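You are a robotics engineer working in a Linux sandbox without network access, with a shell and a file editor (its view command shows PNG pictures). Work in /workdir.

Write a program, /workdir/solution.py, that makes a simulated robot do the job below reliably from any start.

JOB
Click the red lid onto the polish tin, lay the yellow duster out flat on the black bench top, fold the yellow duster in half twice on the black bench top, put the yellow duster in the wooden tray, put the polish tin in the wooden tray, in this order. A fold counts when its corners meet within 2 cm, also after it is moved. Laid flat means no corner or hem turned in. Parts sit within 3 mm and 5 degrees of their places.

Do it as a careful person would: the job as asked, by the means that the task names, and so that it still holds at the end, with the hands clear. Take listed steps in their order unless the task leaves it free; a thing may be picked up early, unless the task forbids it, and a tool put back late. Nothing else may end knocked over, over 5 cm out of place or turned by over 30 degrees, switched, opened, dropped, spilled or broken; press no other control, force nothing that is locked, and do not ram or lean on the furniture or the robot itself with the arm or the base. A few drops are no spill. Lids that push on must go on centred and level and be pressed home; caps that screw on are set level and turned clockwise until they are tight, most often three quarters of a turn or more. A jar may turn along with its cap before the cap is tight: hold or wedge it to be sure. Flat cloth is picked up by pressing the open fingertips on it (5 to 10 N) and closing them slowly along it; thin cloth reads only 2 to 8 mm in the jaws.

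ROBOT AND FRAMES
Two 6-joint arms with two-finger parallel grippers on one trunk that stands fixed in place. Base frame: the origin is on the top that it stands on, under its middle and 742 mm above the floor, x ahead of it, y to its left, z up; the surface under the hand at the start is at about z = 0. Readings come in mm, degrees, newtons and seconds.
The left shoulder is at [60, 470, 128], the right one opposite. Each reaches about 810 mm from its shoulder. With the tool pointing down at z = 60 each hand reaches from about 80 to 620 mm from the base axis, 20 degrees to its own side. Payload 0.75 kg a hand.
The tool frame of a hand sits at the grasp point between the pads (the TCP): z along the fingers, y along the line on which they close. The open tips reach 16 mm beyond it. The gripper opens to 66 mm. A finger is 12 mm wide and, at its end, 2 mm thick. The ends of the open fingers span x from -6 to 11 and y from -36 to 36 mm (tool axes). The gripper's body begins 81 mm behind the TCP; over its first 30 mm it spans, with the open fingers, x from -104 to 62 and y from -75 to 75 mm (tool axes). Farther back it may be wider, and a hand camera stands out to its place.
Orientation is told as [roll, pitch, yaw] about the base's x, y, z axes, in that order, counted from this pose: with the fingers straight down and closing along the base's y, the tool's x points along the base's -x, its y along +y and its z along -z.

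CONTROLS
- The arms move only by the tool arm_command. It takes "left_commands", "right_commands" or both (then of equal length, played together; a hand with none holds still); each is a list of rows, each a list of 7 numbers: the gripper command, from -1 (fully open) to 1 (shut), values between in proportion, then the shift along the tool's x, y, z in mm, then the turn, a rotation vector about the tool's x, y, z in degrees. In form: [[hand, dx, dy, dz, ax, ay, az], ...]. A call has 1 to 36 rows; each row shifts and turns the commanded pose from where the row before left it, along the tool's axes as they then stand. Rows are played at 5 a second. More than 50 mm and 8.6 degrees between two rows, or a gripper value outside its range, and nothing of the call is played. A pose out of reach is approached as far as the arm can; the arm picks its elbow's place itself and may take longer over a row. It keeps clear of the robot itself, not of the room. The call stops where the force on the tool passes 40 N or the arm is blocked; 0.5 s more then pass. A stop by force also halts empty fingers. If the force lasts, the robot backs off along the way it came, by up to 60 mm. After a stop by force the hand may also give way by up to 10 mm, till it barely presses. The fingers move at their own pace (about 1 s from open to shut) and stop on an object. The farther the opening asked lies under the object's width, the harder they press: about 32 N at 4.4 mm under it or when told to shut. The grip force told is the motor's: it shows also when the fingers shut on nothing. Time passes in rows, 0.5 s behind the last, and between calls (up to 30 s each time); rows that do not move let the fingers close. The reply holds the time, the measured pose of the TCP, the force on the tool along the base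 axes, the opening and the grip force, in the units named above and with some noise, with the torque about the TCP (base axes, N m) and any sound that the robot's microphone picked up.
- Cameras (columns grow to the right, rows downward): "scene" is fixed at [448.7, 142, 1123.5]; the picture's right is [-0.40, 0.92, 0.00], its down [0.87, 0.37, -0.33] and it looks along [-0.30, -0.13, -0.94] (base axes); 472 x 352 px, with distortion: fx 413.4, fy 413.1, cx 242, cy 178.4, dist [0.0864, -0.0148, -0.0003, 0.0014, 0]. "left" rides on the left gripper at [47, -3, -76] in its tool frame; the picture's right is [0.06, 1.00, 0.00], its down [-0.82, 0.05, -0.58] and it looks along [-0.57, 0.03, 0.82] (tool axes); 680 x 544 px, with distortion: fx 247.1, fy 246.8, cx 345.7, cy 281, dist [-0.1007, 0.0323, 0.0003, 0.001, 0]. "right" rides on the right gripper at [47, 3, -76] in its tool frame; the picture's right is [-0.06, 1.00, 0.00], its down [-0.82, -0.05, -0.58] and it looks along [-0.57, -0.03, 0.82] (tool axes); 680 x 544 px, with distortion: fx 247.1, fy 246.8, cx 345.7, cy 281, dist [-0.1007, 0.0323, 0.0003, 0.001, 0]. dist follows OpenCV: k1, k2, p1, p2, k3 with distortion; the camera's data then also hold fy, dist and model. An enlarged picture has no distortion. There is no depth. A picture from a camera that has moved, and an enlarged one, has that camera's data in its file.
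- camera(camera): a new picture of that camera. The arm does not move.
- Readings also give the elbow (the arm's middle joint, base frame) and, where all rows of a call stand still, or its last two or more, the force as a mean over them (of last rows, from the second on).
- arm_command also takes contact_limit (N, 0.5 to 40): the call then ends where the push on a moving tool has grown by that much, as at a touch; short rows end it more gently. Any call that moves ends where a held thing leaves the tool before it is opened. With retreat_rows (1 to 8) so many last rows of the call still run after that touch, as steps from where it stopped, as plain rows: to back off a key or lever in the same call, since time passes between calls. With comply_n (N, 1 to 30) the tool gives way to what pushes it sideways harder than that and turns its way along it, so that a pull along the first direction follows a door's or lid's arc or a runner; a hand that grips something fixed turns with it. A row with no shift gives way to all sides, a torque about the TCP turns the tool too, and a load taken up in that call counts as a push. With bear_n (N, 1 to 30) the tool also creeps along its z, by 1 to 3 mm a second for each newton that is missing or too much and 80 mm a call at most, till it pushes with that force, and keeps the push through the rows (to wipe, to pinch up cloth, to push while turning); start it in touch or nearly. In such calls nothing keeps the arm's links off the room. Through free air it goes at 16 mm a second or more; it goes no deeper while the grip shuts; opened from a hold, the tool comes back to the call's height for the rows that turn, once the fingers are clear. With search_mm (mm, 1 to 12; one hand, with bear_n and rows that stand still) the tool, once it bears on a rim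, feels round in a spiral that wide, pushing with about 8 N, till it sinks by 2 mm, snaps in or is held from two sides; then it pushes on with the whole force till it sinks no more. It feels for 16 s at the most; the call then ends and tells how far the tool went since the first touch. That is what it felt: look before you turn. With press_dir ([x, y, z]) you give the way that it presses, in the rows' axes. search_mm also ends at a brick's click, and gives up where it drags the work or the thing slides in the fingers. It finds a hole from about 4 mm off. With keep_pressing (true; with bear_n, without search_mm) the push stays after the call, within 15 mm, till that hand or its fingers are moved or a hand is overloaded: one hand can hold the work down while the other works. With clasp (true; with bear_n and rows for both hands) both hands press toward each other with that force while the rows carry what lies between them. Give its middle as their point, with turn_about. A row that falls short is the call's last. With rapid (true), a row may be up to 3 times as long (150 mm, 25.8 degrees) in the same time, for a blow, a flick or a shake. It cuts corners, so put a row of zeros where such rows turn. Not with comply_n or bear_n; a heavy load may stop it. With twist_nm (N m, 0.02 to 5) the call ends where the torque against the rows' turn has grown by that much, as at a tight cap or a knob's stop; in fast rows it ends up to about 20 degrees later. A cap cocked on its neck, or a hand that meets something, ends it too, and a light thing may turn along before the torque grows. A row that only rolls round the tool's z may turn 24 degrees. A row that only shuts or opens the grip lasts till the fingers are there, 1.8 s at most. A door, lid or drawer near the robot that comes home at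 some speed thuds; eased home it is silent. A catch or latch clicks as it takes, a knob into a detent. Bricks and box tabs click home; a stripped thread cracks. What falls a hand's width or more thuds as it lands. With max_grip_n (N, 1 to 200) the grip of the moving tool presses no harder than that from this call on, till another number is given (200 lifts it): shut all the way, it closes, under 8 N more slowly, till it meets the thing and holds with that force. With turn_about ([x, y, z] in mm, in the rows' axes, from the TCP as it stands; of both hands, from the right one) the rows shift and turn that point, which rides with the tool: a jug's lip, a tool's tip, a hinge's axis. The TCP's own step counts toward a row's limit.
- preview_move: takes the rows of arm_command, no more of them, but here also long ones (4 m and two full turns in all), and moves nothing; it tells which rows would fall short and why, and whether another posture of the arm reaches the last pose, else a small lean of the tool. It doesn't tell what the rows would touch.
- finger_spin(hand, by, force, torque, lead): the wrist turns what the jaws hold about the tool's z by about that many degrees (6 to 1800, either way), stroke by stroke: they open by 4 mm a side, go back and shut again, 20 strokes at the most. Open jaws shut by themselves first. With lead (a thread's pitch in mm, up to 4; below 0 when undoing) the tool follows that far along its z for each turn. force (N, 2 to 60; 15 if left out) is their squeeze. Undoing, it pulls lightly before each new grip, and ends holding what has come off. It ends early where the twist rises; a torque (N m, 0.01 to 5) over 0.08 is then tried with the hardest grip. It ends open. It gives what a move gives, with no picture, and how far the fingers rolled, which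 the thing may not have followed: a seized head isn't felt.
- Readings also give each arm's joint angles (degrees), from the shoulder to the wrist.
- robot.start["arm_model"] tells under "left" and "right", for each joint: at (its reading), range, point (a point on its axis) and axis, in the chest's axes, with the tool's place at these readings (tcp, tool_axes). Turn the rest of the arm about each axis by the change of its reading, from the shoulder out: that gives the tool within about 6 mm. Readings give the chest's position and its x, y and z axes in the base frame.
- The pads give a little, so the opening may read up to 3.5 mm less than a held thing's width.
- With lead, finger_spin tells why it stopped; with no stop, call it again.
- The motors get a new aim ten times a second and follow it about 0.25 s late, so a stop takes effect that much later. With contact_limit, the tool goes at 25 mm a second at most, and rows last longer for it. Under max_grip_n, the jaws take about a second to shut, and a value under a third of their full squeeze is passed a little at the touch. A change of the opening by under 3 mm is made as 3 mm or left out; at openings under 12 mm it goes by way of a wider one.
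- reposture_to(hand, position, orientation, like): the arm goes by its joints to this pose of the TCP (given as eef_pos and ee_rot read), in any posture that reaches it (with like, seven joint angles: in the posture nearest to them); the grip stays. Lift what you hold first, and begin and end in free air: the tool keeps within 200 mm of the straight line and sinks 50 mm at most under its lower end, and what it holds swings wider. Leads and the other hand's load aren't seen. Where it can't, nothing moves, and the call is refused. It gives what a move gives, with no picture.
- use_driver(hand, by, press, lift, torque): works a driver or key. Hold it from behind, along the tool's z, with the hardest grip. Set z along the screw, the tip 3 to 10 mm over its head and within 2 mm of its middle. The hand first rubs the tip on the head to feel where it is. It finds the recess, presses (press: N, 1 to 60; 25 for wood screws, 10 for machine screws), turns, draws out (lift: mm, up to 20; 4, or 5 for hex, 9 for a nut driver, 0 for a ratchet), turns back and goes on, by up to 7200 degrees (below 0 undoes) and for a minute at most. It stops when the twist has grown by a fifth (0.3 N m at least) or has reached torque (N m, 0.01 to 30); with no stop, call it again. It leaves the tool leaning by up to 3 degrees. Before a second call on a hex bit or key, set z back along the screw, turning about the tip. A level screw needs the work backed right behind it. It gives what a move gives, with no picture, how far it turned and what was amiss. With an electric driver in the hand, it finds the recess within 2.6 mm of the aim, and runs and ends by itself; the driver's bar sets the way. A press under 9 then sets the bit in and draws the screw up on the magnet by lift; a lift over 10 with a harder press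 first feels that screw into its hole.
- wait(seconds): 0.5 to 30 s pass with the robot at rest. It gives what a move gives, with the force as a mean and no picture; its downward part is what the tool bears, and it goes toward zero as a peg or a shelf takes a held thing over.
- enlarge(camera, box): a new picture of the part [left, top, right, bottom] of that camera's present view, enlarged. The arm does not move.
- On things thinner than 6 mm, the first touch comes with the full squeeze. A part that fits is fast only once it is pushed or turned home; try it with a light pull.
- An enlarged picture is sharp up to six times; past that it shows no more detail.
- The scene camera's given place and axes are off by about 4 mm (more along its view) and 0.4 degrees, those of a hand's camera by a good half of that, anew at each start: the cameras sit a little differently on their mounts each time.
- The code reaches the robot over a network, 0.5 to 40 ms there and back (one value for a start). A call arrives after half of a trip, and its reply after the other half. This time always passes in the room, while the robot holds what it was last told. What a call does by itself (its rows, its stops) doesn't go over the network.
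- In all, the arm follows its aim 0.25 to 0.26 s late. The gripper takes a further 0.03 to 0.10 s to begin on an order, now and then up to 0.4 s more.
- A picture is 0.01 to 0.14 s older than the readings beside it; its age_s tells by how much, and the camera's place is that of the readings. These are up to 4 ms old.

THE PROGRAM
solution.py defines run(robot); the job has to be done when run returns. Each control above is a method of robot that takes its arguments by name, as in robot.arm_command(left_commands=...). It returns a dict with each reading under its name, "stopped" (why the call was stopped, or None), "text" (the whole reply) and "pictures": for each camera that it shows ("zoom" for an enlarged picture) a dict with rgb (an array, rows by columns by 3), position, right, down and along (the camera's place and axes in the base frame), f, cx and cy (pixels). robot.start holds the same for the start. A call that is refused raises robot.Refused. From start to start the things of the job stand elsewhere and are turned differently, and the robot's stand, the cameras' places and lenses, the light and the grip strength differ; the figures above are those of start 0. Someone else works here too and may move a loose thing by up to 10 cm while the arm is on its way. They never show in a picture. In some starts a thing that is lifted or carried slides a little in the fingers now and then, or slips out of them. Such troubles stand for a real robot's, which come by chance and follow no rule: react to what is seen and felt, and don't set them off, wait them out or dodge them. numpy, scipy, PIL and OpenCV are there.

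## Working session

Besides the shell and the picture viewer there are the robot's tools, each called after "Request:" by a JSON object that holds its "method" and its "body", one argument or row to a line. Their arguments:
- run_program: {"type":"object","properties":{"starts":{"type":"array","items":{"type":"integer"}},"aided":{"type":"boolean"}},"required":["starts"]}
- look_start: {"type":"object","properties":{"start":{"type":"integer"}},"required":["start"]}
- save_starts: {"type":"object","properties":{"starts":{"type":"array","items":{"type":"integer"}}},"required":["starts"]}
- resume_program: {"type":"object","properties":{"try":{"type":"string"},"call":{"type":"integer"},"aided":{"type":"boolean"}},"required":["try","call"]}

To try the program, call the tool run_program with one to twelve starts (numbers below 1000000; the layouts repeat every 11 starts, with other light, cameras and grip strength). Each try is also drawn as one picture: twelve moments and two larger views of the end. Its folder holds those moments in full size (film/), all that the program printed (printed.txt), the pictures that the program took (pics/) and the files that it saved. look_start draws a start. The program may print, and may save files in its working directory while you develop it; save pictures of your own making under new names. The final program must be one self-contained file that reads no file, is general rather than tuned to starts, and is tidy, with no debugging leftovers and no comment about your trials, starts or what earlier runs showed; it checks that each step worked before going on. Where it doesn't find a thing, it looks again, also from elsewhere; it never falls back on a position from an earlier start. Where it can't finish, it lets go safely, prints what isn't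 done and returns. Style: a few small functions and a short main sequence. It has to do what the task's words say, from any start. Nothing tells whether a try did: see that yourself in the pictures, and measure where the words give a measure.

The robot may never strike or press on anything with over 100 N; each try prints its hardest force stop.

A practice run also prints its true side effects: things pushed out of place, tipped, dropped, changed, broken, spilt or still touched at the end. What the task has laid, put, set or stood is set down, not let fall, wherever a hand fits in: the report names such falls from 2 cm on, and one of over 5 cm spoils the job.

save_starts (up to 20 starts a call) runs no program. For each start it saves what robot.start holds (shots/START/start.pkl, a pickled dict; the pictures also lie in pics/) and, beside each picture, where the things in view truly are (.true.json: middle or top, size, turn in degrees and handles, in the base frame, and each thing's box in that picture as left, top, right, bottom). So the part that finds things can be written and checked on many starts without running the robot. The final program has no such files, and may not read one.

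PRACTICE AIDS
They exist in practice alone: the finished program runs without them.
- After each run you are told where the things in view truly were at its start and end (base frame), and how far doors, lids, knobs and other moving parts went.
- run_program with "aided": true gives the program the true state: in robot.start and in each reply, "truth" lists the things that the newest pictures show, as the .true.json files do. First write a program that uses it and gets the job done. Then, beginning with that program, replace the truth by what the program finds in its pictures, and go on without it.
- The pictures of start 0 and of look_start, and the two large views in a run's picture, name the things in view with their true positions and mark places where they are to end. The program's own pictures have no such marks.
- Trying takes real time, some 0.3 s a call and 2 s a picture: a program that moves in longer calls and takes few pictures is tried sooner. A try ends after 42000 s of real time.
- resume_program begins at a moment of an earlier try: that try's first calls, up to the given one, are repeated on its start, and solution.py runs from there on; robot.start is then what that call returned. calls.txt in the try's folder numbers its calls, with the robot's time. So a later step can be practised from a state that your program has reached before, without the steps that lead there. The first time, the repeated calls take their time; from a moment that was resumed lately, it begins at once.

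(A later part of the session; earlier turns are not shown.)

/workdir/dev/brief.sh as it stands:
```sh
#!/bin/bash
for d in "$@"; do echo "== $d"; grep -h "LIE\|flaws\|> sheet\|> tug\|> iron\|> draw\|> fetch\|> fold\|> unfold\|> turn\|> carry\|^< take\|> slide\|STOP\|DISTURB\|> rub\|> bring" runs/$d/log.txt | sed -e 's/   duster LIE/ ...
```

Request:
{"method": "run_program", "body": {
  "starts": [250,251,252,253,254,255,256,257,258,259,260,261],
  "aided": true
}}

```text
start 250: the program ran to its end; ended at 719 s after 542 calls; force stops 0; side effects: none; picture: runs/063_start250/film.png
truly, at the start (base frame, mm): polish tin middle [337.0, -382.0, 18.0], turned -163.0 degrees; polish tin lid middle [313.0, -189.0, 7.0], turned -130.0 degrees; yellow duster middle [-141.0, -80.0, 25.0], its own corners [[-93.0, -109.0, 1.0], [-103.0, 23.0, 2.0], [-108.0, -115.0, 35.0], [-178.0, -186.0, 1.0]], 20% lying open; black bench top top [90.0, 0.0, 0.0], turned 90.0 degrees; wooden tray top [132.0, 213.0, 6.0], turned 95.0 degrees; wooden tray middle [132.0, 213.0, 14.0], turned 95.0 degrees
truly, at the end (base frame, mm): polish tin middle [33.0, 159.0, 24.0], turned -97.0 degrees; polish tin lid middle [33.0, 159.0, 39.0], turned -96.0 degrees; yellow duster middle [165.0, 213.0, 10.0], its own corners [[107.0, 127.0, 15.0], [98.0, 131.0, 10.0], [96.0, 133.0, 10.0], [102.0, 135.0, 7.0]], 27% lying open; black bench top top [90.0, 0.0, 0.0], turned 90.0 degrees; wooden tray top [136.0, 213.0, 6.0], turned 95.0 degrees; wooden tray middle [136.0, 213.0, 14.0], turned 95.0 degrees

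start 251: the program ran to its end; ended at 1113 s after 792 calls; force stops 0; side effects: none; picture: runs/063_start251/film.png
truly, at the start (base frame, mm): polish tin middle [309.0, -303.0, 18.0], turned 141.0 degrees; polish tin lid middle [295.0, -422.0, 7.0], turned -18.0 degrees; yellow duster middle [-132.0, -77.0, 25.0], its own corners [[-83.0, -110.0, 1.0], [-99.0, 26.0, 2.0], [-110.0, -138.0, 14.0], [-179.0, -189.0, 1.0]], 20% lying open; black bench top top [90.0, 0.0, 0.0], turned 90.0 degrees; wooden tray top [206.0, 222.0, 6.0], turned 104.0 degrees; wooden tray middle [206.0, 222.0, 14.0], turned 104.0 degrees
truly, at the end (base frame, mm): polish tin middle [280.0, -540.0, 18.0], turned 107.0 degrees; polish tin lid middle [280.0, -540.0, 33.0], turned -31.0 degrees; yellow duster middle [315.0, -172.0, -6.0], its own corners [[186.0, 3.0, 1.0], [154.0, -305.0, 10.0], [408.0, -332.0, -40.0], [423.0, -48.0, -71.0]], 81% lying open; black bench top top [90.0, 0.0, 0.0], turned 90.0 degrees; wooden tray top [206.0, 222.0, 6.0], turned 104.0 degrees; wooden tray middle [206.0, 222.0, 14.0], turned 104.0 degrees
Stopped, as time is up: the duster is not folded and in the tray; the tin is not in the tray

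start 252: the program ran to its end; ended at 738 s after 570 calls; force stops 0; side effects: none; picture: runs/063_start252/film.png
truly, at the start (base frame, mm): polish tin middle [343.0, -267.0, 18.0], turned 96.0 degrees; polish tin lid middle [268.0, -511.0, 7.0], turned 130.0 degrees; yellow duster middle [-189.0, -143.0, 22.0], its own corners [[-142.0, -154.0, 1.0], [-171.0, -23.0, 1.0], [-146.0, -175.0, 12.0], [-155.0, -261.0, 1.0]], 23% lying open; black bench top top [90.0, -100.0, 0.0], turned 90.0 degrees; wooden tray top [189.0, 247.0, 6.0], turned 99.0 degrees; wooden tray middle [189.0, 247.0, 14.0], turned 99.0 degrees
truly, at the end (base frame, mm): polish tin middle [300.0, 313.0, 24.0], turned 145.0 degrees; polish tin lid middle [300.0, 313.0, 39.0], turned -133.0 degrees; yellow duster middle [183.0, 242.0, 10.0], its own corners [[125.0, 155.0, 18.0], [140.0, 174.0, 7.0], [122.0, 154.0, 7.0], [122.0, 158.0, 11.0]], 26% lying open; black bench top top [90.0, -100.0, 0.0], turned 90.0 degrees; wooden tray top [200.0, 248.0, 6.0], turned 98.0 degrees; wooden tray middle [200.0, 248.0, 14.0], turned 98.0 degrees

start 253: the program ran to its end; ended at 1106 s after 814 calls; force stops 0; side effects: none; picture: runs/063_start253/film.png
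truly, at the start (base frame, mm): polish tin middle [277.0, -281.0, 18.0], turned 155.0 degrees; polish tin lid middle [351.0, -390.0, 7.0], turned 147.0 degrees; yellow duster middle [-152.0, -170.0, 23.0], its own corners [[-109.0, -198.0, 1.0], [-106.0, -56.0, 2.0], [-104.0, -203.0, 45.0], [-201.0, -278.0, 1.0]], 23% lying open; black bench top top [90.0, -100.0, 0.0], turned 90.0 degrees; wooden tray top [218.0, 224.0, 6.0], turned 96.0 degrees; wooden tray middle [218.0, 224.0, 14.0], turned 96.0 degrees
truly, at the end (base frame, mm): polish tin middle [280.0, -539.0, 18.0], turned 113.0 degrees; polish tin lid middle [280.0, -539.0, 33.0], turned 128.0 degrees; yellow duster middle [314.0, -172.0, -6.0], its own corners [[179.0, -9.0, 1.0], [154.0, -315.0, 4.0], [413.0, -322.0, -46.0], [412.0, -38.0, -75.0]], 81% lying open; black bench top top [90.0, -100.0, 0.0], turned 90.0 degrees; wooden tray top [224.0, 225.0, 6.0], turned 96.0 degrees; wooden tray middle [224.0, 225.0, 14.0], turned 96.0 degrees
Stopped, as time is up: the duster is not folded and in the tray; the tin is not in the tray

start 254: the program ran to its end; ended at 652 s after 525 calls; force stops 0; side effects: none; picture: runs/063_start254/film.png
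truly, at the start (base frame, mm): polish tin middle [333.0, -314.0, 18.0], turned 115.0 degrees; polish tin lid middle [255.0, -461.0, 7.0], turned 87.0 degrees; yellow duster middle [-141.0, -60.0, 23.0], its own corners [[-80.0, -84.0, 1.0], [-99.0, 50.0, 2.0], [-107.0, -101.0, 10.0], [-190.0, -172.0, 1.0]], 22% lying open; black bench top top [90.0, 0.0, 0.0], turned 90.0 degrees; wooden tray top [145.0, 232.0, 6.0], turned 97.0 degrees; wooden tray middle [145.0, 232.0, 14.0], turned 97.0 degrees
truly, at the end (base frame, mm): polish tin middle [57.0, 179.0, 24.0], turned 155.0 degrees; polish tin lid middle [57.0, 179.0, 39.0], turned 169.0 degrees; yellow duster middle [182.0, 239.0, 10.0], its own corners [[125.0, 153.0, 15.0], [117.0, 154.0, 11.0], [121.0, 149.0, 11.0], [126.0, 155.0, 9.0]], 27% lying open; black bench top top [90.0, 0.0, 0.0], turned 90.0 degrees; wooden tray top [159.0, 231.0, 6.0], turned 98.0 degrees; wooden tray middle [159.0, 231.0, 14.0], turned 98.0 degrees

start 255: the program ran to its end; ended at 975 s after 742 calls; force stops 0; side effects: none; picture: runs/063_start255/film.png
truly, at the start (base frame, mm): polish tin middle [290.0, -128.0, 18.0], turned 77.0 degrees; polish tin lid middle [280.0, -231.0, 7.0], turned 141.0 degrees; yellow duster middle [-142.0, -60.0, 20.0], its own corners [[-95.0, -93.0, 1.0], [-82.0, 39.0, 2.0], [-134.0, -115.0, 33.0], [-145.0, -174.0, 1.0]], 24% lying open; black bench top top [90.0, 0.0, 0.0], turned 90.0 degrees; wooden tray top [203.0, 213.0, 6.0], turned 86.0 degrees; wooden tray middle [203.0, 213.0, 14.0], turned 86.0 degrees
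truly, at the end (base frame, mm): polish tin middle [325.0, 250.0, 24.0], turned 108.0 degrees; polish tin lid middle [325.0, 250.0, 39.0], turned -180.0 degrees; yellow duster middle [188.0, 215.0, 10.0], its own corners [[111.0, 141.0, 13.0], [116.0, 144.0, 10.0], [115.0, 148.0, 16.0], [106.0, 150.0, 16.0]], 27% lying open; black bench top top [90.0, 0.0, 0.0], turned 90.0 degrees; wooden tray top [203.0, 213.0, 6.0], turned 86.0 degrees; wooden tray middle [203.0, 213.0, 14.0], turned 86.0 degrees

start 256: the program ran to its end; ended at 1120 s after 854 calls; force stops 0; side effects: none; picture: runs/063_start256/film.png
truly, at the start (base frame, mm): polish tin middle [287.0, -219.0, 18.0], turned -111.0 degrees; polish tin lid middle [325.0, -465.0, 7.0], turned -121.0 degrees; yellow duster middle [-170.0, -111.0, 25.0], its own corners [[-115.0, -114.0, 1.0], [-190.0, -9.0, 2.0], [-115.0, -146.0, 24.0], [-171.0, -222.0, 1.0]], 18% lying open; black bench top top [90.0, -100.0, 0.0], turned 90.0 degrees; wooden tray top [78.0, 219.0, 6.0], turned 95.0 degrees
truly, at the end (base frame, mm): polish tin middle [278.0, -533.0, 18.0], turned -159.0 degrees; polish tin lid middle [278.0, -533.0, 33.0], turned -124.0 degrees; yellow duster middle [170.0, -166.0, 9.0], its own corners [[338.0, -213.0, 8.0], [157.0, -17.0, 12.0], [258.0, -111.0, 3.0], [87.0, -293.0, 1.0]], 46% lying open; black bench top top [90.0, -100.0, 0.0], turned 90.0 degrees; wooden tray top [78.0, 219.0, 6.0], turned 95.0 degrees; wooden tray middle [78.0, 219.0, 14.0], turned 95.0 degrees
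Stopped, as time is up: the duster is not folded and in the tray; the tin is not in the tray

start 257: the program ran to its end; ended at 1108 s after 921 calls; force stops 0; side effects: po cloth on the floor; picture: runs/063_start257/film.png
truly, at the start (base frame, mm): polish tin middle [315.0, -193.0, 18.0], turned 44.0 degrees; polish tin lid middle [216.0, -525.0, 7.0], turned -7.0 degrees; yellow duster middle [-140.0, -101.0, 24.0], its own corners [[-86.0, -123.0, 1.0], [-107.0, 2.0, 2.0], [-109.0, -140.0, 25.0], [-179.0, -208.0, 1.0]], 19% lying open; black bench top top [90.0, -100.0, 0.0], turned 90.0 degrees; wooden tray top [213.0, 179.0, 6.0], turned 85.0 degrees; wooden tray middle [213.0, 179.0, 14.0], turned 85.0 degrees
truly, at the end (base frame, mm): polish tin middle [281.0, -538.0, 18.0], turned -3.0 degrees; polish tin lid middle [281.0, -538.0, 33.0], turned 12.0 degrees; yellow duster middle [445.0, -59.0, -728.0], its own corners [[512.0, -71.0, -739.0], [431.0, -9.0, -734.0], [575.0, -5.0, -739.0], [320.0, -115.0, -736.0]], 31% lying open; black bench top top [90.0, -100.0, 0.0], turned 90.0 degrees; wooden tray top [212.0, 181.0, 6.0], turned 85.0 degrees; wooden tray middle [212.0, 181.0, 14.0], turned 85.0 degrees
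Stopped, as time is up: the duster is not folded and in the tray; the tin is not in the tray

start 258: the program ran to its end; ended at 821 s after 645 calls; force stops 2, the hardest at 45 N; side effects: none; picture: runs/063_start258/film.png
truly, at the start (base frame, mm): polish tin middle [343.0, -540.0, 18.0], turned 112.0 degrees; polish tin lid middle [269.0, -383.0, 7.0], turned -113.0 degrees; yellow duster middle [-135.0, -170.0, 24.0], its own corners [[-75.0, -199.0, 1.0], [-100.0, -77.0, 2.0], [-114.0, -216.0, 42.0], [-145.0, -284.0, 1.0]], 21% lying open; black bench top top [90.0, -100.0, 0.0], turned 90.0 degrees; wooden tray top [188.0, 237.0, 6.0], turned 107.0 degrees; wooden tray middle [188.0, 237.0, 14.0], turned 107.0 degrees
truly, at the end (base frame, mm): polish tin middle [288.0, 320.0, 24.0], turned -162.0 degrees; polish tin lid middle [288.0, 320.0, 39.0], turned -51.0 degrees; yellow duster middle [165.0, 219.0, 10.0], its own corners [[117.0, 124.0, 7.0], [124.0, 124.0, 8.0], [133.0, 120.0, 16.0], [121.0, 134.0, 7.0]], 27% lying open; black bench top top [90.0, -100.0, 0.0], turned 90.0 degrees; wooden tray top [193.0, 238.0, 6.0], turned 108.0 degrees; wooden tray middle [193.0, 238.0, 14.0], turned 108.0 degrees

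start 259: the program ran to its end; ended at 650 s after 523 calls; force stops 0; side effects: none; picture: runs/063_start259/film.png
truly, at the start (base frame, mm): polish tin middle [251.0, -212.0, 18.0], turned 167.0 degrees; polish tin lid middle [300.0, -333.0, 7.0], turned -88.0 degrees; yellow duster middle [-196.0, -110.0, 25.0], its own corners [[-164.0, -148.0, 1.0], [-145.0, -19.0, 2.0], [-147.0, -115.0, 59.0], [-212.0, -218.0, 7.0]], 18% lying open; black bench top top [90.0, -100.0, 0.0], turned 90.0 degrees; wooden tray top [73.0, 220.0, 6.0], turned 91.0 degrees
truly, at the end (base frame, mm): polish tin middle [-37.0, 263.0, 24.0], turned -162.0 degrees; polish tin lid middle [-37.0, 263.0, 39.0], turned -38.0 degrees; yellow duster middle [104.0, 211.0, 11.0], its own corners [[36.0, 136.0, 21.0], [57.0, 146.0, 7.0], [24.0, 147.0, 7.0], [27.0, 154.0, 34.0]], 27% lying open; black bench top top [90.0, -100.0, 0.0], turned 90.0 degrees; wooden tray top [75.0, 219.0, 6.0], turned 91.0 degrees; wooden tray middle [75.0, 219.0, 14.0], turned 91.0 degrees

start 260: the program ran to its end; ended at 1116 s after 858 calls; force stops 0; side effects: none; picture: runs/063_start260/film.png
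truly, at the start (base frame, mm): polish tin middle [100.0, 133.0, 18.0], turned 92.0 degrees; polish tin lid middle [64.0, 254.0, 7.0], turned 35.0 degrees; yellow duster middle [487.0, 30.0, 22.0], its own corners [[431.0, 61.0, 1.0], [433.0, -67.0, 2.0], [540.0, 110.0, 29.0], [514.0, 144.0, 1.0]], 23% lying open; black bench top top [260.0, -50.0, 0.0], turned -90.0 degrees; wooden tray top [235.0, -248.0, 6.0], turned -97.0 degrees; wooden tray middle [235.0, -248.0, 14.0], turned -97.0 degrees
truly, at the end (base frame, mm): polish tin middle [278.0, 539.0, 18.0], turned 174.0 degrees; polish tin lid middle [278.0, 539.0, 33.0], turned 124.0 degrees; yellow duster middle [199.0, 146.0, 2.0], its own corners [[327.0, 320.0, 1.0], [343.0, 64.0, 1.0], [72.0, -38.0, 3.0], [65.0, 234.0, 3.0]], 96% lying open; black bench top top [260.0, -50.0, 0.0], turned -90.0 degrees; wooden tray top [235.0, -248.0, 6.0], turned -97.0 degrees; wooden tray middle [235.0, -248.0, 14.0], turned -97.0 degrees
Stopped, as time is up: the duster is not folded and in the tray; the tin is not in the tray

start 261: the program ran to its end; ended at 565 s after 440 calls; force stops 0; side effects: none; picture: runs/063_start261/film.png
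truly, at the start (base frame, mm): polish tin middle [337.0, -382.0, 18.0], turned -163.0 degrees; polish tin lid middle [313.0, -189.0, 7.0], turned -130.0 degrees; yellow duster middle [-141.0, -80.0, 25.0], its own corners [[-93.0, -109.0, 1.0], [-103.0, 23.0, 2.0], [-108.0, -115.0, 35.0], [-178.0, -186.0, 1.0]], 20% lying open; black bench top top [90.0, 0.0, 0.0], turned 90.0 degrees; wooden tray top [132.0, 213.0, 6.0], turned 95.0 degrees; wooden tray middle [132.0, 213.0, 14.0], turned 95.0 degrees
truly, at the end (base frame, mm): polish tin middle [25.0, 253.0, 24.0], turned -95.0 degrees; polish tin lid middle [25.0, 253.0, 39.0], turned -84.0 degrees; yellow duster middle [164.0, 223.0, 10.0], its own corners [[113.0, 137.0, 12.0], [95.0, 143.0, 14.0], [92.0, 142.0, 13.0], [98.0, 152.0, 9.0]], 27% lying open; black bench top top [90.0, 0.0, 0.0], turned 90.0 degrees; wooden tray top [138.0, 212.0, 6.0], turned 95.0 degrees; wooden tray middle [138.0, 212.0, 14.0], turned 95.0 degrees
```

```bash
cd /workdir; dev/brief.sh 063_start251 063_start253 063_start257
```

```text
== 063_start251

L 1 t=96 0.178 frame=[218.2 122.7] open 0.2 top 60.0 pairs 137 all 229 xy 229
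L 2 t=96 0.172 frame=[214.6 121. ] open 0.2 top 60.0 pairs 137 all 229 xy 229 | > fetch . 15
L 3 t=123 0.367 frame=[369.4 152.9] open 0.39 top 28.0 pairs 276 all 300 xy 300 | > sheet +x twist -9 length 288
L 4 t=152 0.416 frame=[358.7 186.6] open 0.43 top 35.0 pairs 264 all 309 xy 309 | > draw_out . [ 366.  -170.2    0. ]
L 5 t=179 0.413 frame=[306.3 213.2] open 0.42 top 43.0 pairs 190 all 306 xy 306 | > sheet +x twist -7 length 259
L 6 t=218 0.372 frame=[300.7 218. ] open 0.39 top 39.0 pairs 265 all 314 xy 314 | > sheet -x twist 48 length 151
L 7 t=254 0.402 frame=[193.7 409.6] open 0.42 top 34.0 pairs 275 all 412 xy 412 | > sheet -x twist -93 length 279
L 8 t=293 0.446 frame=[414.5 180.4] open 0.46 top 28.0 pairs 272 all 420 xy 420 | > draw_out . [ 146.  -165.5    0. ]
L 9 t=328 0.270 frame=[144.7 291.5] open 0.31 top 30.0 pairs 210 all 308 xy 308 | > sheet -x twist -9 length 157
L 10 t=366 0.249 frame=[127.6 274.1] open 0.28 top 47.0 pairs 208 all 280 xy 280 | > draw_out . [ 146.  -104.4    0. ]
L 11 t=394 0.277 frame=[136.4 339.1] open 0.29 top 39.0 pairs 236 all 317 xy 317 | > sheet +x twist -61 length 137
L 12 t=434 0.209 frame=[206.8 140.3] open 0.24 top 48.0 pairs 167 all 197 xy 197 | > draw_out . [366.  -94.6   0. ]
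L 13 t=467 0.288 frame=[222.2 177.5] open 0.31 top 35.0 pairs 105 all 161 xy 161 | > tug right
L 14 t=479 0.298 frame=[271.9 181.9] open 0.33 top 35.0 pairs 156 all 257 xy 257 | > draw_out . [ 360. -410.    0.]
L 15 t=510 0.413 frame=[210.6 306.7] open 0.43 top 38.0 pairs 204 all 243 xy 243 | > sheet +x twist -9 length 208
L 16 t=553 0.477 frame=[271.6 242.7] open 0.49 top 35.0 pairs 225 all 246 xy 246 | > tug left
L 17 t=570 0.555 frame=[267.9 284.4] open 0.57 top 36.0 pairs 237 all 249 xy 249 | > draw_out . [ 366. -130.    0.]
L 18 t=603 0.311 frame=[175.6 294.9] open 0.34 top 52.0 pairs 202 all 259 xy 259 | > sheet +x twist -9 length 224
L 19 t=635 0.449 frame=[245.3 233.9] open 0.47 top 43.0 pairs 185 all 279 xy 279 | > sheet -x twist 91 length 182
L 20 t=678 0.719 frame=[295.7 302.7] open 0.73 top 29.0 pairs 250 all 343 xy 343 | > tug right
L 21 t=692 0.754 frame=[314.2 301.4] open 0.76 top 29.0 pairs 251 all 352 xy 352 | > sheet +x twist -11 length 304
L 22 t=722 0.952 frame=[314.8 313.8] open 0.94 top 16.0 pairs 301 all 434 xy 434 | [(387,-341,39,F),(385,-27,5,T),(71,-29,13,T),(73,-343,7,T)] | > iron right
L 23 t=739 0.967 frame=[314.9 313.8] open 0.96 top 13.0 pairs 301 all 434 xy 434 | [(387,-340,13,T),(384,-26,5,T),(70,-30,14,T),(73,-344,6,T)] | > tug right
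L 24 t=754 0.994 frame=[314.5 320.3] open 1.0 top 10.0 pairs 310 all 443 xy 443 | [(378,-22,7,T),(64,-22,1,T),(64,-336,6,T),(378,-336,4,T)] | > fold_once . 0
L 25 t=790 0.495 frame=[327.1 156.1] open 0.5 top 29.0 pairs 20 all 321 xy 321 | > turn_over . 0 | > slide right [310.2 -99.    0. ] [ 354.8 -101.1    0. ] -1.5809411657450205
L 26 t=803 0.469 frame=[317.5 157.2] open 0.5 top 32.0 pairs 20 all 322 xy 322 | < take_by_faces T
L 27 t=830 0.257 frame=[164.6 172.8] open 0.27 top 24.0 pairs 20 all 42 xy 41 | > unfold
L 28 t=830 0.257 frame=[164.3 172.8] open 0.27 top 24.0 pairs 20 all 42 xy 41 | > sheet +x twist -2 length 157
L 29 t=860 0.216 frame=[137.2 178. ] open 0.24 top 31.0 pairs 68 all 82 xy 82 | > sheet +x twist -1 length 150
L 30 t=891 0.218 frame=[190.9 164.9] open 0.23 top 42.0 pairs 102 all 128 xy 128
L 31 t=891 0.219 frame=[191.6 165.5] open 0.23 top 42.0 pairs 102 all 128 xy 128 | > draw_out . [0. 0. 0.]
L 32 t=920 0.306 frame=[136.7 358.7] open 0.32 top 43.0 pairs 211 all 333 xy 333 | > sheet +x twist -20 length 275
L 33 t=952 0.774 frame=[289.5 314.4] open 0.77 top 35.0 pairs 287 all 397 xy 397 | > sheet -x twist -8 length 311 |    STOP t=967 stopped in row 3 (right hand): the held thing left the tool; the commanded pose is now the measured one {'
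L 34 t=975 0.800 frame=[293.5 317.6] open 0.8 top 36.0 pairs 288 all 401 xy 401 | > sheet *x twist -93 length 282
L 35 t=1015 0.747 frame=[315.1 269.1] open 0.79 top 12.0 pairs 261 all 409 xy 407 | > tug left
L 36 t=1032 0.997 frame=[316.2 319.6] open 0.98 top 11.0 pairs 309 all 441 xy 441 | [(386,18,3,T),(73,35,-1,T),(55,-277,10,F),(368,-295,9,T)] | > sheet *x twist -87 length 311
L 37 t=1065 0.798 frame=[315.4 269. ] open 0.85 top 11.0 pairs 289 all 403 xy 400 | > tug left
L 38 t=1082 0.999 frame=[316.9 318.3] open 0.99 top 10.0 pairs 306 all 444 xy 444 | [(385,-8,3,T),(71,0,11,F),(62,-313,2,T),(376,-322,7,T)] | > sheet *x twist -88 length 311

== 063_start253

L 1 t=96 0.172 frame=[230.7 132.7] open 0.23 top 84.0 pairs 142 all 241 xy 241
L 2 t=96 0.167 frame=[227.8 129.9] open 0.23 top 84.0 pairs 142 all 241 xy 241 | > fetch . 15
L 3 t=125 0.176 frame=[213. 115.] open 0.23 top 57.0 pairs 159 all 178 xy 174 | > draw_out . [240. -10.   0.]
L 4 t=157 0.337 frame=[162.9 287.8] open 0.35 top 59.0 pairs 157 all 265 xy 265 | > tug right
L 5 t=170 0.357 frame=[171.3 288.5] open 0.36 top 59.0 pairs 159 all 271 xy 271 | > sheet -x twist -44 length 152
L 6 t=209 0.287 frame=[246.  168.8] open 0.31 top 41.0 pairs 70 all 211 xy 209 | > draw_out . [ 146.  -101.9    0. ]
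L 7 t=237 0.336 frame=[147.9 315.4] open 0.35 top 39.0 pairs 82 all 287 xy 285 | > tug right
L 8 t=250 0.358 frame=[164.1 314.8] open 0.37 top 37.0 pairs 85 all 289 xy 287 | > sheet +x twist -27 length 169
L 9 t=288 0.404 frame=[273.3 212.4] open 0.43 top 59.0 pairs 125 all 251 xy 251 | > draw_out . [ 366.  -110.7    0. ]
L 10 t=318 0.340 frame=[163.3 342.3] open 0.35 top 52.0 pairs 145 all 305 xy 305 | > tug right
L 11 t=333 0.357 frame=[161.9 360.5] open 0.37 top 55.0 pairs 149 all 312 xy 312 | > sheet +x twist -28 length 205
L 12 t=369 0.494 frame=[252.3 230.5] open 0.5 top 42.0 pairs 172 all 266 xy 266 | > sheet -x twist 103 length 172
L 13 t=406 0.651 frame=[303.5 236.9] open 0.67 top 30.0 pairs 233 all 348 xy 348 | > sheet -x twist -91 length 279
L 14 t=445 0.932 frame=[313.6 314.1] open 0.93 top 21.0 pairs 303 all 413 xy 413 | [(412,-29,7,T),(102,17,30,T),(55,-292,28,T),(365,-339,3,T)] | > tug left
L 15 t=461 0.947 frame=[315.7 312.4] open 0.94 top 17.0 pairs 309 all 424 xy 424 | [(387,-11,6,T),(74,8,14,T),(54,-305,18,T),(367,-325,3,T)] | > tug left
L 16 t=477 0.969 frame=[314.2 314.6] open 0.97 top 16.0 pairs 307 all 438 xy 438 | [(382,-6,4,T),(69,19,10,T),(44,-293,5,T),(356,-319,2,T)] | > sheet *x twist 5 length 311
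L 17 t=500 0.952 frame=[315.6 310.2] open 0.95 top 16.0 pairs 304 all 435 xy 435 | [(385,-4,6,T),(73,21,14,T),(46,-291,4,T),(359,-317,13,T)] | > tug right
L 18 t=516 0.947 frame=[315.1 312.1] open 0.94 top 15.0 pairs 308 all 429 xy 429 | [(382,4,9,T),(69,35,8,T),(37,-276,10,T),(350,-308,1,T)] | > sheet *x twist 6 length 311
L 19 t=548 0.813 frame=[269.  317.4] open 0.84 top 9.0 pairs 280 all 420 xy 417 | > tug left
L 20 t=566 0.972 frame=[316.9 319.7] open 0.97 top 10.0 pairs 305 all 445 xy 445 | [(379,-78,8,T),(72,-10,-3,T),(4,-316,47,F),(310,-385,6,T)] | > sheet *x twist -77 length 311
L 21 t=608 0.823 frame=[314.1 271.2] open 0.87 top 7.0 pairs 280 all 410 xy 408 | > tug left
L 22 t=625 1.005 frame=[318.  319.4] open 1.0 top 9.0 pairs 315 all 448 xy 448 | [(381,-10,-1,T),(67,-9,2,T),(65,-323,1,T),(379,-324,7,T)] | > fold_once . 0
L 23 t=662 0.504 frame=[321.7 157.4] open 0.51 top 16.0 pairs 9 all 319 xy 319 | > turn_over . 0 | > slide right [314.3 -94.    0. ] [351.8 -98.3   0. ] -3.2208005243537072
L 24 t=675 0.494 frame=[157.2 321. ] open 0.5 top 14.0 pairs 12 all 316 xy 316 | < take_by_faces T
L 25 t=701 0.257 frame=[165.1 161.2] open 0.27 top 22.0 pairs 15 all 20 xy 17 | > slide right [175.1 -82.6   0. ] [351.8  15.    0. ] -5.033071965372029
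L 26 t=718 0.253 frame=[162.5 161.1] open 0.25 top 22.0 pairs 14 all 18 xy 17 | > carry_by_faces . 0 | < take_by_faces T
L 27 t=747 0.270 frame=[177.  163.9] open 0.28 top 26.0 pairs 16 all 55 xy 55 | > unfold
L 28 t=747 0.271 frame=[177.7 164.2] open 0.28 top 26.0 pairs 16 all 55 xy 55 | > sheet +x twist -4 length 148
L 29 t=784 0.249 frame=[180.6 162.1] open 0.26 top 31.0 pairs 49 all 93 xy 93 | > sheet +x twist 1 length 144
L 30 t=816 0.245 frame=[161.4 205.6] open 0.25 top 36.0 pairs 40 all 89 xy 88
L 31 t=816 0.246 frame=[161.9 206.5] open 0.25 top 36.0 pairs 40 all 89 xy 88 | > draw_out . [0. 0. 0.]
L 32 t=837 0.250 frame=[171.4 190.2] open 0.26 top 31.0 pairs 43 all 87 xy 87 | > draw_out . [0. 0. 0.]
L 33 t=866 0.289 frame=[202.1 184.6] open 0.29 top 40.0 pairs 37 all 94 xy 94 | > draw_out . [ 360. -410.    0.]
L 34 t=895 0.204 frame=[168.6 172.9] open 0.22 top 68.0 pairs 114 all 118 xy 114 | > draw_out . [ 360. -410.    0.]
L 35 t=923 0.322 frame=[137.2 387.6] open 0.35 top 30.0 pairs 184 all 365 xy 365 | > sheet +x twist -11 length 262
L 36 t=955 0.509 frame=[313.3 241. ] open 0.51 top 35.0 pairs 211 all 362 xy 362 | > tug left
L 37 t=972 0.638 frame=[289.3 317.8] open 0.65 top 24.0 pairs 277 all 413 xy 413 | > sheet -x twist -82 length 301
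L 38 t=1012 0.890 frame=[310.6 309.8] open 0.9 top 26.0 pairs 295 all 398 xy 398 | [(406,-27,11,T),(93,-4,41,T),(70,-317,31,T),(383,-340,9,T)] | > sheet *x twist 4 length 311 |    STOP t=1029 stopped in row 1 (left hand): the held thing left the tool
L 39 t=1036 0.910 frame=[312.1 310.5] open 0.91 top 22.0 pairs 297 all 413 xy 413 | [(428,-19,7,T),(116,13,33,T),(83,-298,21,F),(395,-331,22,T)] | > tug left
L 40 t=1053 0.949 frame=[313.6 312.1] open 0.94 top 12.0 pairs 299 all 418 xy 418 | [(387,-20,6,T),(74,2,16,T),(52,-311,11,T),(365,-333,17,T)] | > tug right
L 41 t=1069 0.987 frame=[315.7 315.2] open 0.98 top 14.0 pairs 309 all 436 xy 436 | [(381,-16,7,T),(68,8,5,T),(43,-305,10,T),(356,-329,5,T)] | > sheet *x twist -86 length 311

== 063_start257

L 1 t=101 0.166 frame=[148.5 175.7] open 0.19 top 69.0 pairs 127 all 222 xy 222
L 2 t=101 0.162 frame=[147.  173.1] open 0.19 top 69.0 pairs 127 all 222 xy 222 | > fetch . 15
L 3 t=132 0.315 frame=[327.  126.7] open 0.33 top 39.0 pairs 119 all 278 xy 277 | > draw_out . [240. -10.   0.]
L 4 t=163 0.390 frame=[170.1 389.7] open 0.4 top 32.0 pairs 165 all 395 xy 395 | > sheet +x twist -11 length 311
L 5 t=195 0.336 frame=[157.4 357.2] open 0.35 top 29.0 pairs 219 all 355 xy 355 | > sheet -x twist -20 length 316
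L 6 t=225 0.402 frame=[154.9 341.7] open 0.41 top 34.0 pairs 131 all 324 xy 324 | > sheet +x twist 2 length 200
L 7 t=262 0.350 frame=[149.5 294.2] open 0.37 top 42.0 pairs 62 all 213 xy 212 | > draw_out . [ 366.  -126.1    0. ]
L 8 t=290 0.267 frame=[110.9 307. ] open 0.29 top 44.0 pairs 87 all 232 xy 232 | > tug right
L 9 t=303 0.306 frame=[121.1 351.2] open 0.33 top 40.0 pairs 155 all 334 xy 334 | > sheet -x twist -61 length 315
L 10 t=343 0.385 frame=[302.8 192.5] open 0.39 top 45.0 pairs 216 all 278 xy 277 | > draw_out . [ 146.  -183.6    0. ]
L 11 t=373 0.321 frame=[147.5 331.6] open 0.33 top 39.0 pairs 171 all 264 xy 264 | > sheet +x twist -40 length 321
L 12 t=398 0.314 frame=[148.8 315.6] open 0.33 top 34.0 pairs 155 all 259 xy 258 | > sheet +x twist -43 length 311
L 13 t=430 0.271 frame=[179.5 293.4] open 0.29 top 50.0 pairs 154 all 246 xy 246 | > tug left
L 14 t=451 0.339 frame=[176.8 321.7] open 0.36 top 42.0 pairs 171 all 304 xy 304 | > draw_out . [ 366.  -181.5    0. ]
L 15 t=483 0.357 frame=[138.9 362.3] open 0.37 top 41.0 pairs 142 all 365 xy 364 | > sheet +x twist -24 length 300
L 16 t=522 0.391 frame=[296.6 191.2] open 0.4 top 38.0 pairs 189 all 344 xy 344 | > sheet -x twist 25 length 215
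L 17 t=559 0.704 frame=[282.2 310.9] open 0.71 top 28.0 pairs 269 all 376 xy 376 | > sheet -x twist -86 length 235
L 18 t=599 0.792 frame=[309.6 305.8] open 0.79 top 26.0 pairs 298 all 386 xy 386 | > sheet *x twist -106 length 302 |    STOP t=623 stopped in row 1 (right hand): the held thing left the tool; the commanded pose is now the measured one {'
L 19 t=629 0.761 frame=[286.7 304.9] open 0.76 top 26.0 pairs 273 all 371 xy 371 | > sheet -x twist -85 length 308 | > sheet +x twist -2 length 269
L 20 t=661 0.809 frame=[310.7 290.4] open 0.8 top 29.0 pairs 252 all 361 xy 361 | > sheet -x twist 2 length 247
L 21 t=693 0.792 frame=[314.9 275.2] open 0.8 top 35.0 pairs 234 all 348 xy 348 | > sheet *x twist -8 length 246
L 22 t=725 0.710 frame=[280.9 283.5] open 0.73 top 27.0 pairs 251 all 338 xy 336 | > tug left
L 23 t=742 0.842 frame=[289.  315.9] open 0.84 top 27.0 pairs 257 all 386 xy 386 | > sheet *x twist -47 length 280
L 24 t=781 0.054 frame=[110.1  81.4] open 0.31 top -691.0 pairs 197 all 278 xy 278
L 25 t=781 0.053 frame=[108.5  80.5] open 0.31 top -691.0 pairs 197 all 278 xy 278 | > fetch . 11
L 26 t=793 0.054 frame=[110.2  81.4] open 0.31 top -691.0 pairs 197 all 278 xy 278
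L 27 t=793 0.053 frame=[108.5  80.5] open 0.31 top -691.0 pairs 197 all 278 xy 278 | > fetch . 7
L 28 t=804 0.054 frame=[109.7  81.5] open 0.31 top -691.0 pairs 197 all 278 xy 278
L 29 t=804 0.053 frame=[108.5  80.5] open 0.31 top -691.0 pairs 197 all 278 xy 278 | > fetch . 15
L 30 t=816 0.054 frame=[109.7  81.5] open 0.31 top -691.0 pairs 197 all 278 xy 278
L 31 t=816 0.053 frame=[108.5  80.5] open 0.31 top -691.0 pairs 197 all 278 xy 278 | > fetch . 11
L 32 t=828 0.054 frame=[110.2  81.4] open 0.31 top -691.0 pairs 197 all 278 xy 278
L 33 t=828 0.053 frame=[108.5  80.5] open 0.31 top -691.0 pairs 197 all 278 xy 278 | > fetch . 7
L 34 t=840 0.054 frame=[110.2  81.5] open 0.31 top -691.0 pairs 197 all 278 xy 278
L 35 t=840 0.053 frame=[108.5  80.5] open 0.31 top -691.0 pairs 197 all 278 xy 278 | > fetch . 15
L 36 t=852 0.054 frame=[110.1  81.5] open 0.31 top -691.0 pairs 197 all 278 xy 278
L 37 t=852 0.053 frame=[108.5  80.5] open 0.31 top -691.0 pairs 197 all 278 xy 278 | > fetch . 11
L 38 t=863 0.054 frame=[110.2  81.5] open 0.31 top -691.0 pairs 197 all 278 xy 278
L 39 t=863 0.053 frame=[108.5  80.5] open 0.31 top -691.0 pairs 197 all 278 xy 278 | > fetch . 7
L 40 t=876 0.054 frame=[110.2  81.4] open 0.31 top -691.0 pairs 197 all 278 xy 278
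L 41 t=876 0.053 frame=[108.5  80.5] open 0.31 top -691.0 pairs 197 all 278 xy 278 | > fetch . 15
L 42 t=887 0.054 frame=[109.7  81.5] open 0.31 top -691.0 pairs 197 all 278 xy 278
L 43 t=887 0.053 frame=[108.5  80.5] open 0.31 top -691.0 pairs 197 all 278 xy 278 | > fetch . 11
L 44 t=899 0.054 frame=[110.1  81.5] open 0.31 top -691.0 pairs 197 all 278 xy 278
L 45 t=899 0.053 frame=[108.5  80.5] open 0.31 top -691.0 pairs 197 all 278 xy 278 | > fetch . 7
L 46 t=911 0.054 frame=[109.7  81.5] open 0.31 top -691.0 pairs 197 all 278 xy 278
L 47 t=911 0.053 frame=[108.5  80.5] open 0.31 top -691.0 pairs 197 all 278 xy 278 | > fetch . 15
L 48 t=922 0.054 frame=[109.7  81.5] open 0.31 top -691.0 pairs 197 all 278 xy 278
L 49 t=922 0.053 frame=[108.5  80.5] open 0.31 top -691.0 pairs 197 all 278 xy 278 | > fetch . 11
L 50 t=934 0.054 frame=[110.2  81.5] open 0.31 top -691.0 pairs 197 all 278 xy 278
L 51 t=934 0.053 frame=[108.5  80.5] open 0.31 top -691.0 pairs 197 all 278 xy 278 | > fetch . 7
L 52 t=946 0.054 frame=[110.2  81.5] open 0.31 top -691.0 pairs 197 all 278 xy 278
L 53 t=946 0.053 frame=[108.5  80.5] open 0.31 top -691.0 pairs 197 all 278 xy 278 | > fetch . 15
L 54 t=958 0.054 frame=[109.7  81.5] open 0.31 top -691.0 pairs 197 all 278 xy 278
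L 55 t=958 0.053 frame=[108.5  80.5] open 0.31 top -691.0 pairs 197 all 278 xy 278 | > fetch . 11
L 56 t=969 0.054 frame=[109.7  81.5] open 0.31 top -691.0 pairs 197 all 278 xy 278
L 57 t=969 0.053 frame=[108.5  80.5] open 0.31 top -691.0 pairs 197 all 278 xy 278 | > fetch . 7
L 58 t=981 0.054 frame=[109.7  81.5] open 0.31 top -691.0 pairs 197 all 278 xy 278
L 59 t=981 0.053 frame=[108.5  80.5] open 0.31 top -691.0 pairs 197 all 278 xy 278 | > fetch . 15
L 60 t=993 0.054 frame=[110.1  81.5] open 0.31 top -691.0 pairs 197 all 278 xy 278
L 61 t=993 0.053 frame=[108.4  80.5] open 0.31 top -691.0 pairs 197 all 278 xy 278 | > fetch . 11
L 62 t=1004 0.054 frame=[109.7  81.5] open 0.31 top -691.0 pairs 197 all 278 xy 278
L 63 t=1004 0.053 frame=[108.5  80.5] open 0.31 top -691.0 pairs 197 all 278 xy 278 | > fetch . 7
L 64 t=1016 0.054 frame=[109.7  81.5] open 0.31 top -691.0 pairs 197 all 278 xy 278
L 65 t=1016 0.053 frame=[108.5  80.6] open 0.31 top -691.0 pairs 197 all 278 xy 278 | > fetch . 15
L 66 t=1028 0.054 frame=[109.7  81.5] open 0.31 top -691.0 pairs 197 all 278 xy 278
L 67 t=1028 0.053 frame=[108.5  80.5] open 0.31 top -691.0 pairs 197 all 278 xy 278 | > fetch . 11
L 68 t=1039 0.054 frame=[109.6  81.5] open 0.31 top -691.0 pairs 197 all 278 xy 278
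L 69 t=1039 0.053 frame=[108.5  80.5] open 0.31 top -691.0 pairs 197 all 278 xy 278 | > fetch . 7
L 70 t=1051 0.054 frame=[109.7  81.5] open 0.31 top -691.0 pairs 197 all 278 xy 278
L 71 t=1051 0.053 frame=[108.5  80.5] open 0.31 top -691.0 pairs 197 all 278 xy 278 | > fetch . 15
L 72 t=1062 0.054 frame=[109.7  81.5] open 0.31 top -691.0 pairs 197 all 278 xy 278
L 73 t=1062 0.053 frame=[108.5  80.5] open 0.31 top -691.0 pairs 197 all 278 xy 278 | > fetch . 11
L 74 t=1074 0.054 frame=[110.2  81.5] open 0.31 top -691.0 pairs 197 all 278 xy 278
L 75 t=1074 0.053 frame=[108.5  80.5] open 0.31 top -691.0 pairs 197 all 278 xy 278 | > fetch . 7
L 76 t=1086 0.054 frame=[110.2  81.4] open 0.31 top -691.0 pairs 197 all 278 xy 278
L 77 t=1086 0.053 frame=[108.5  80.5] open 0.31 top -691.0 pairs 197 all 278 xy 278 | > fetch . 15
L 78 t=1097 0.054 frame=[109.7  81.5] open 0.31 top -691.0 pairs 197 all 278 xy 278
L 79 t=1097 0.053 frame=[108.5  80.5] open 0.31 top -691.0 pairs 197 all 278 xy 278 | > fetch . 11
```

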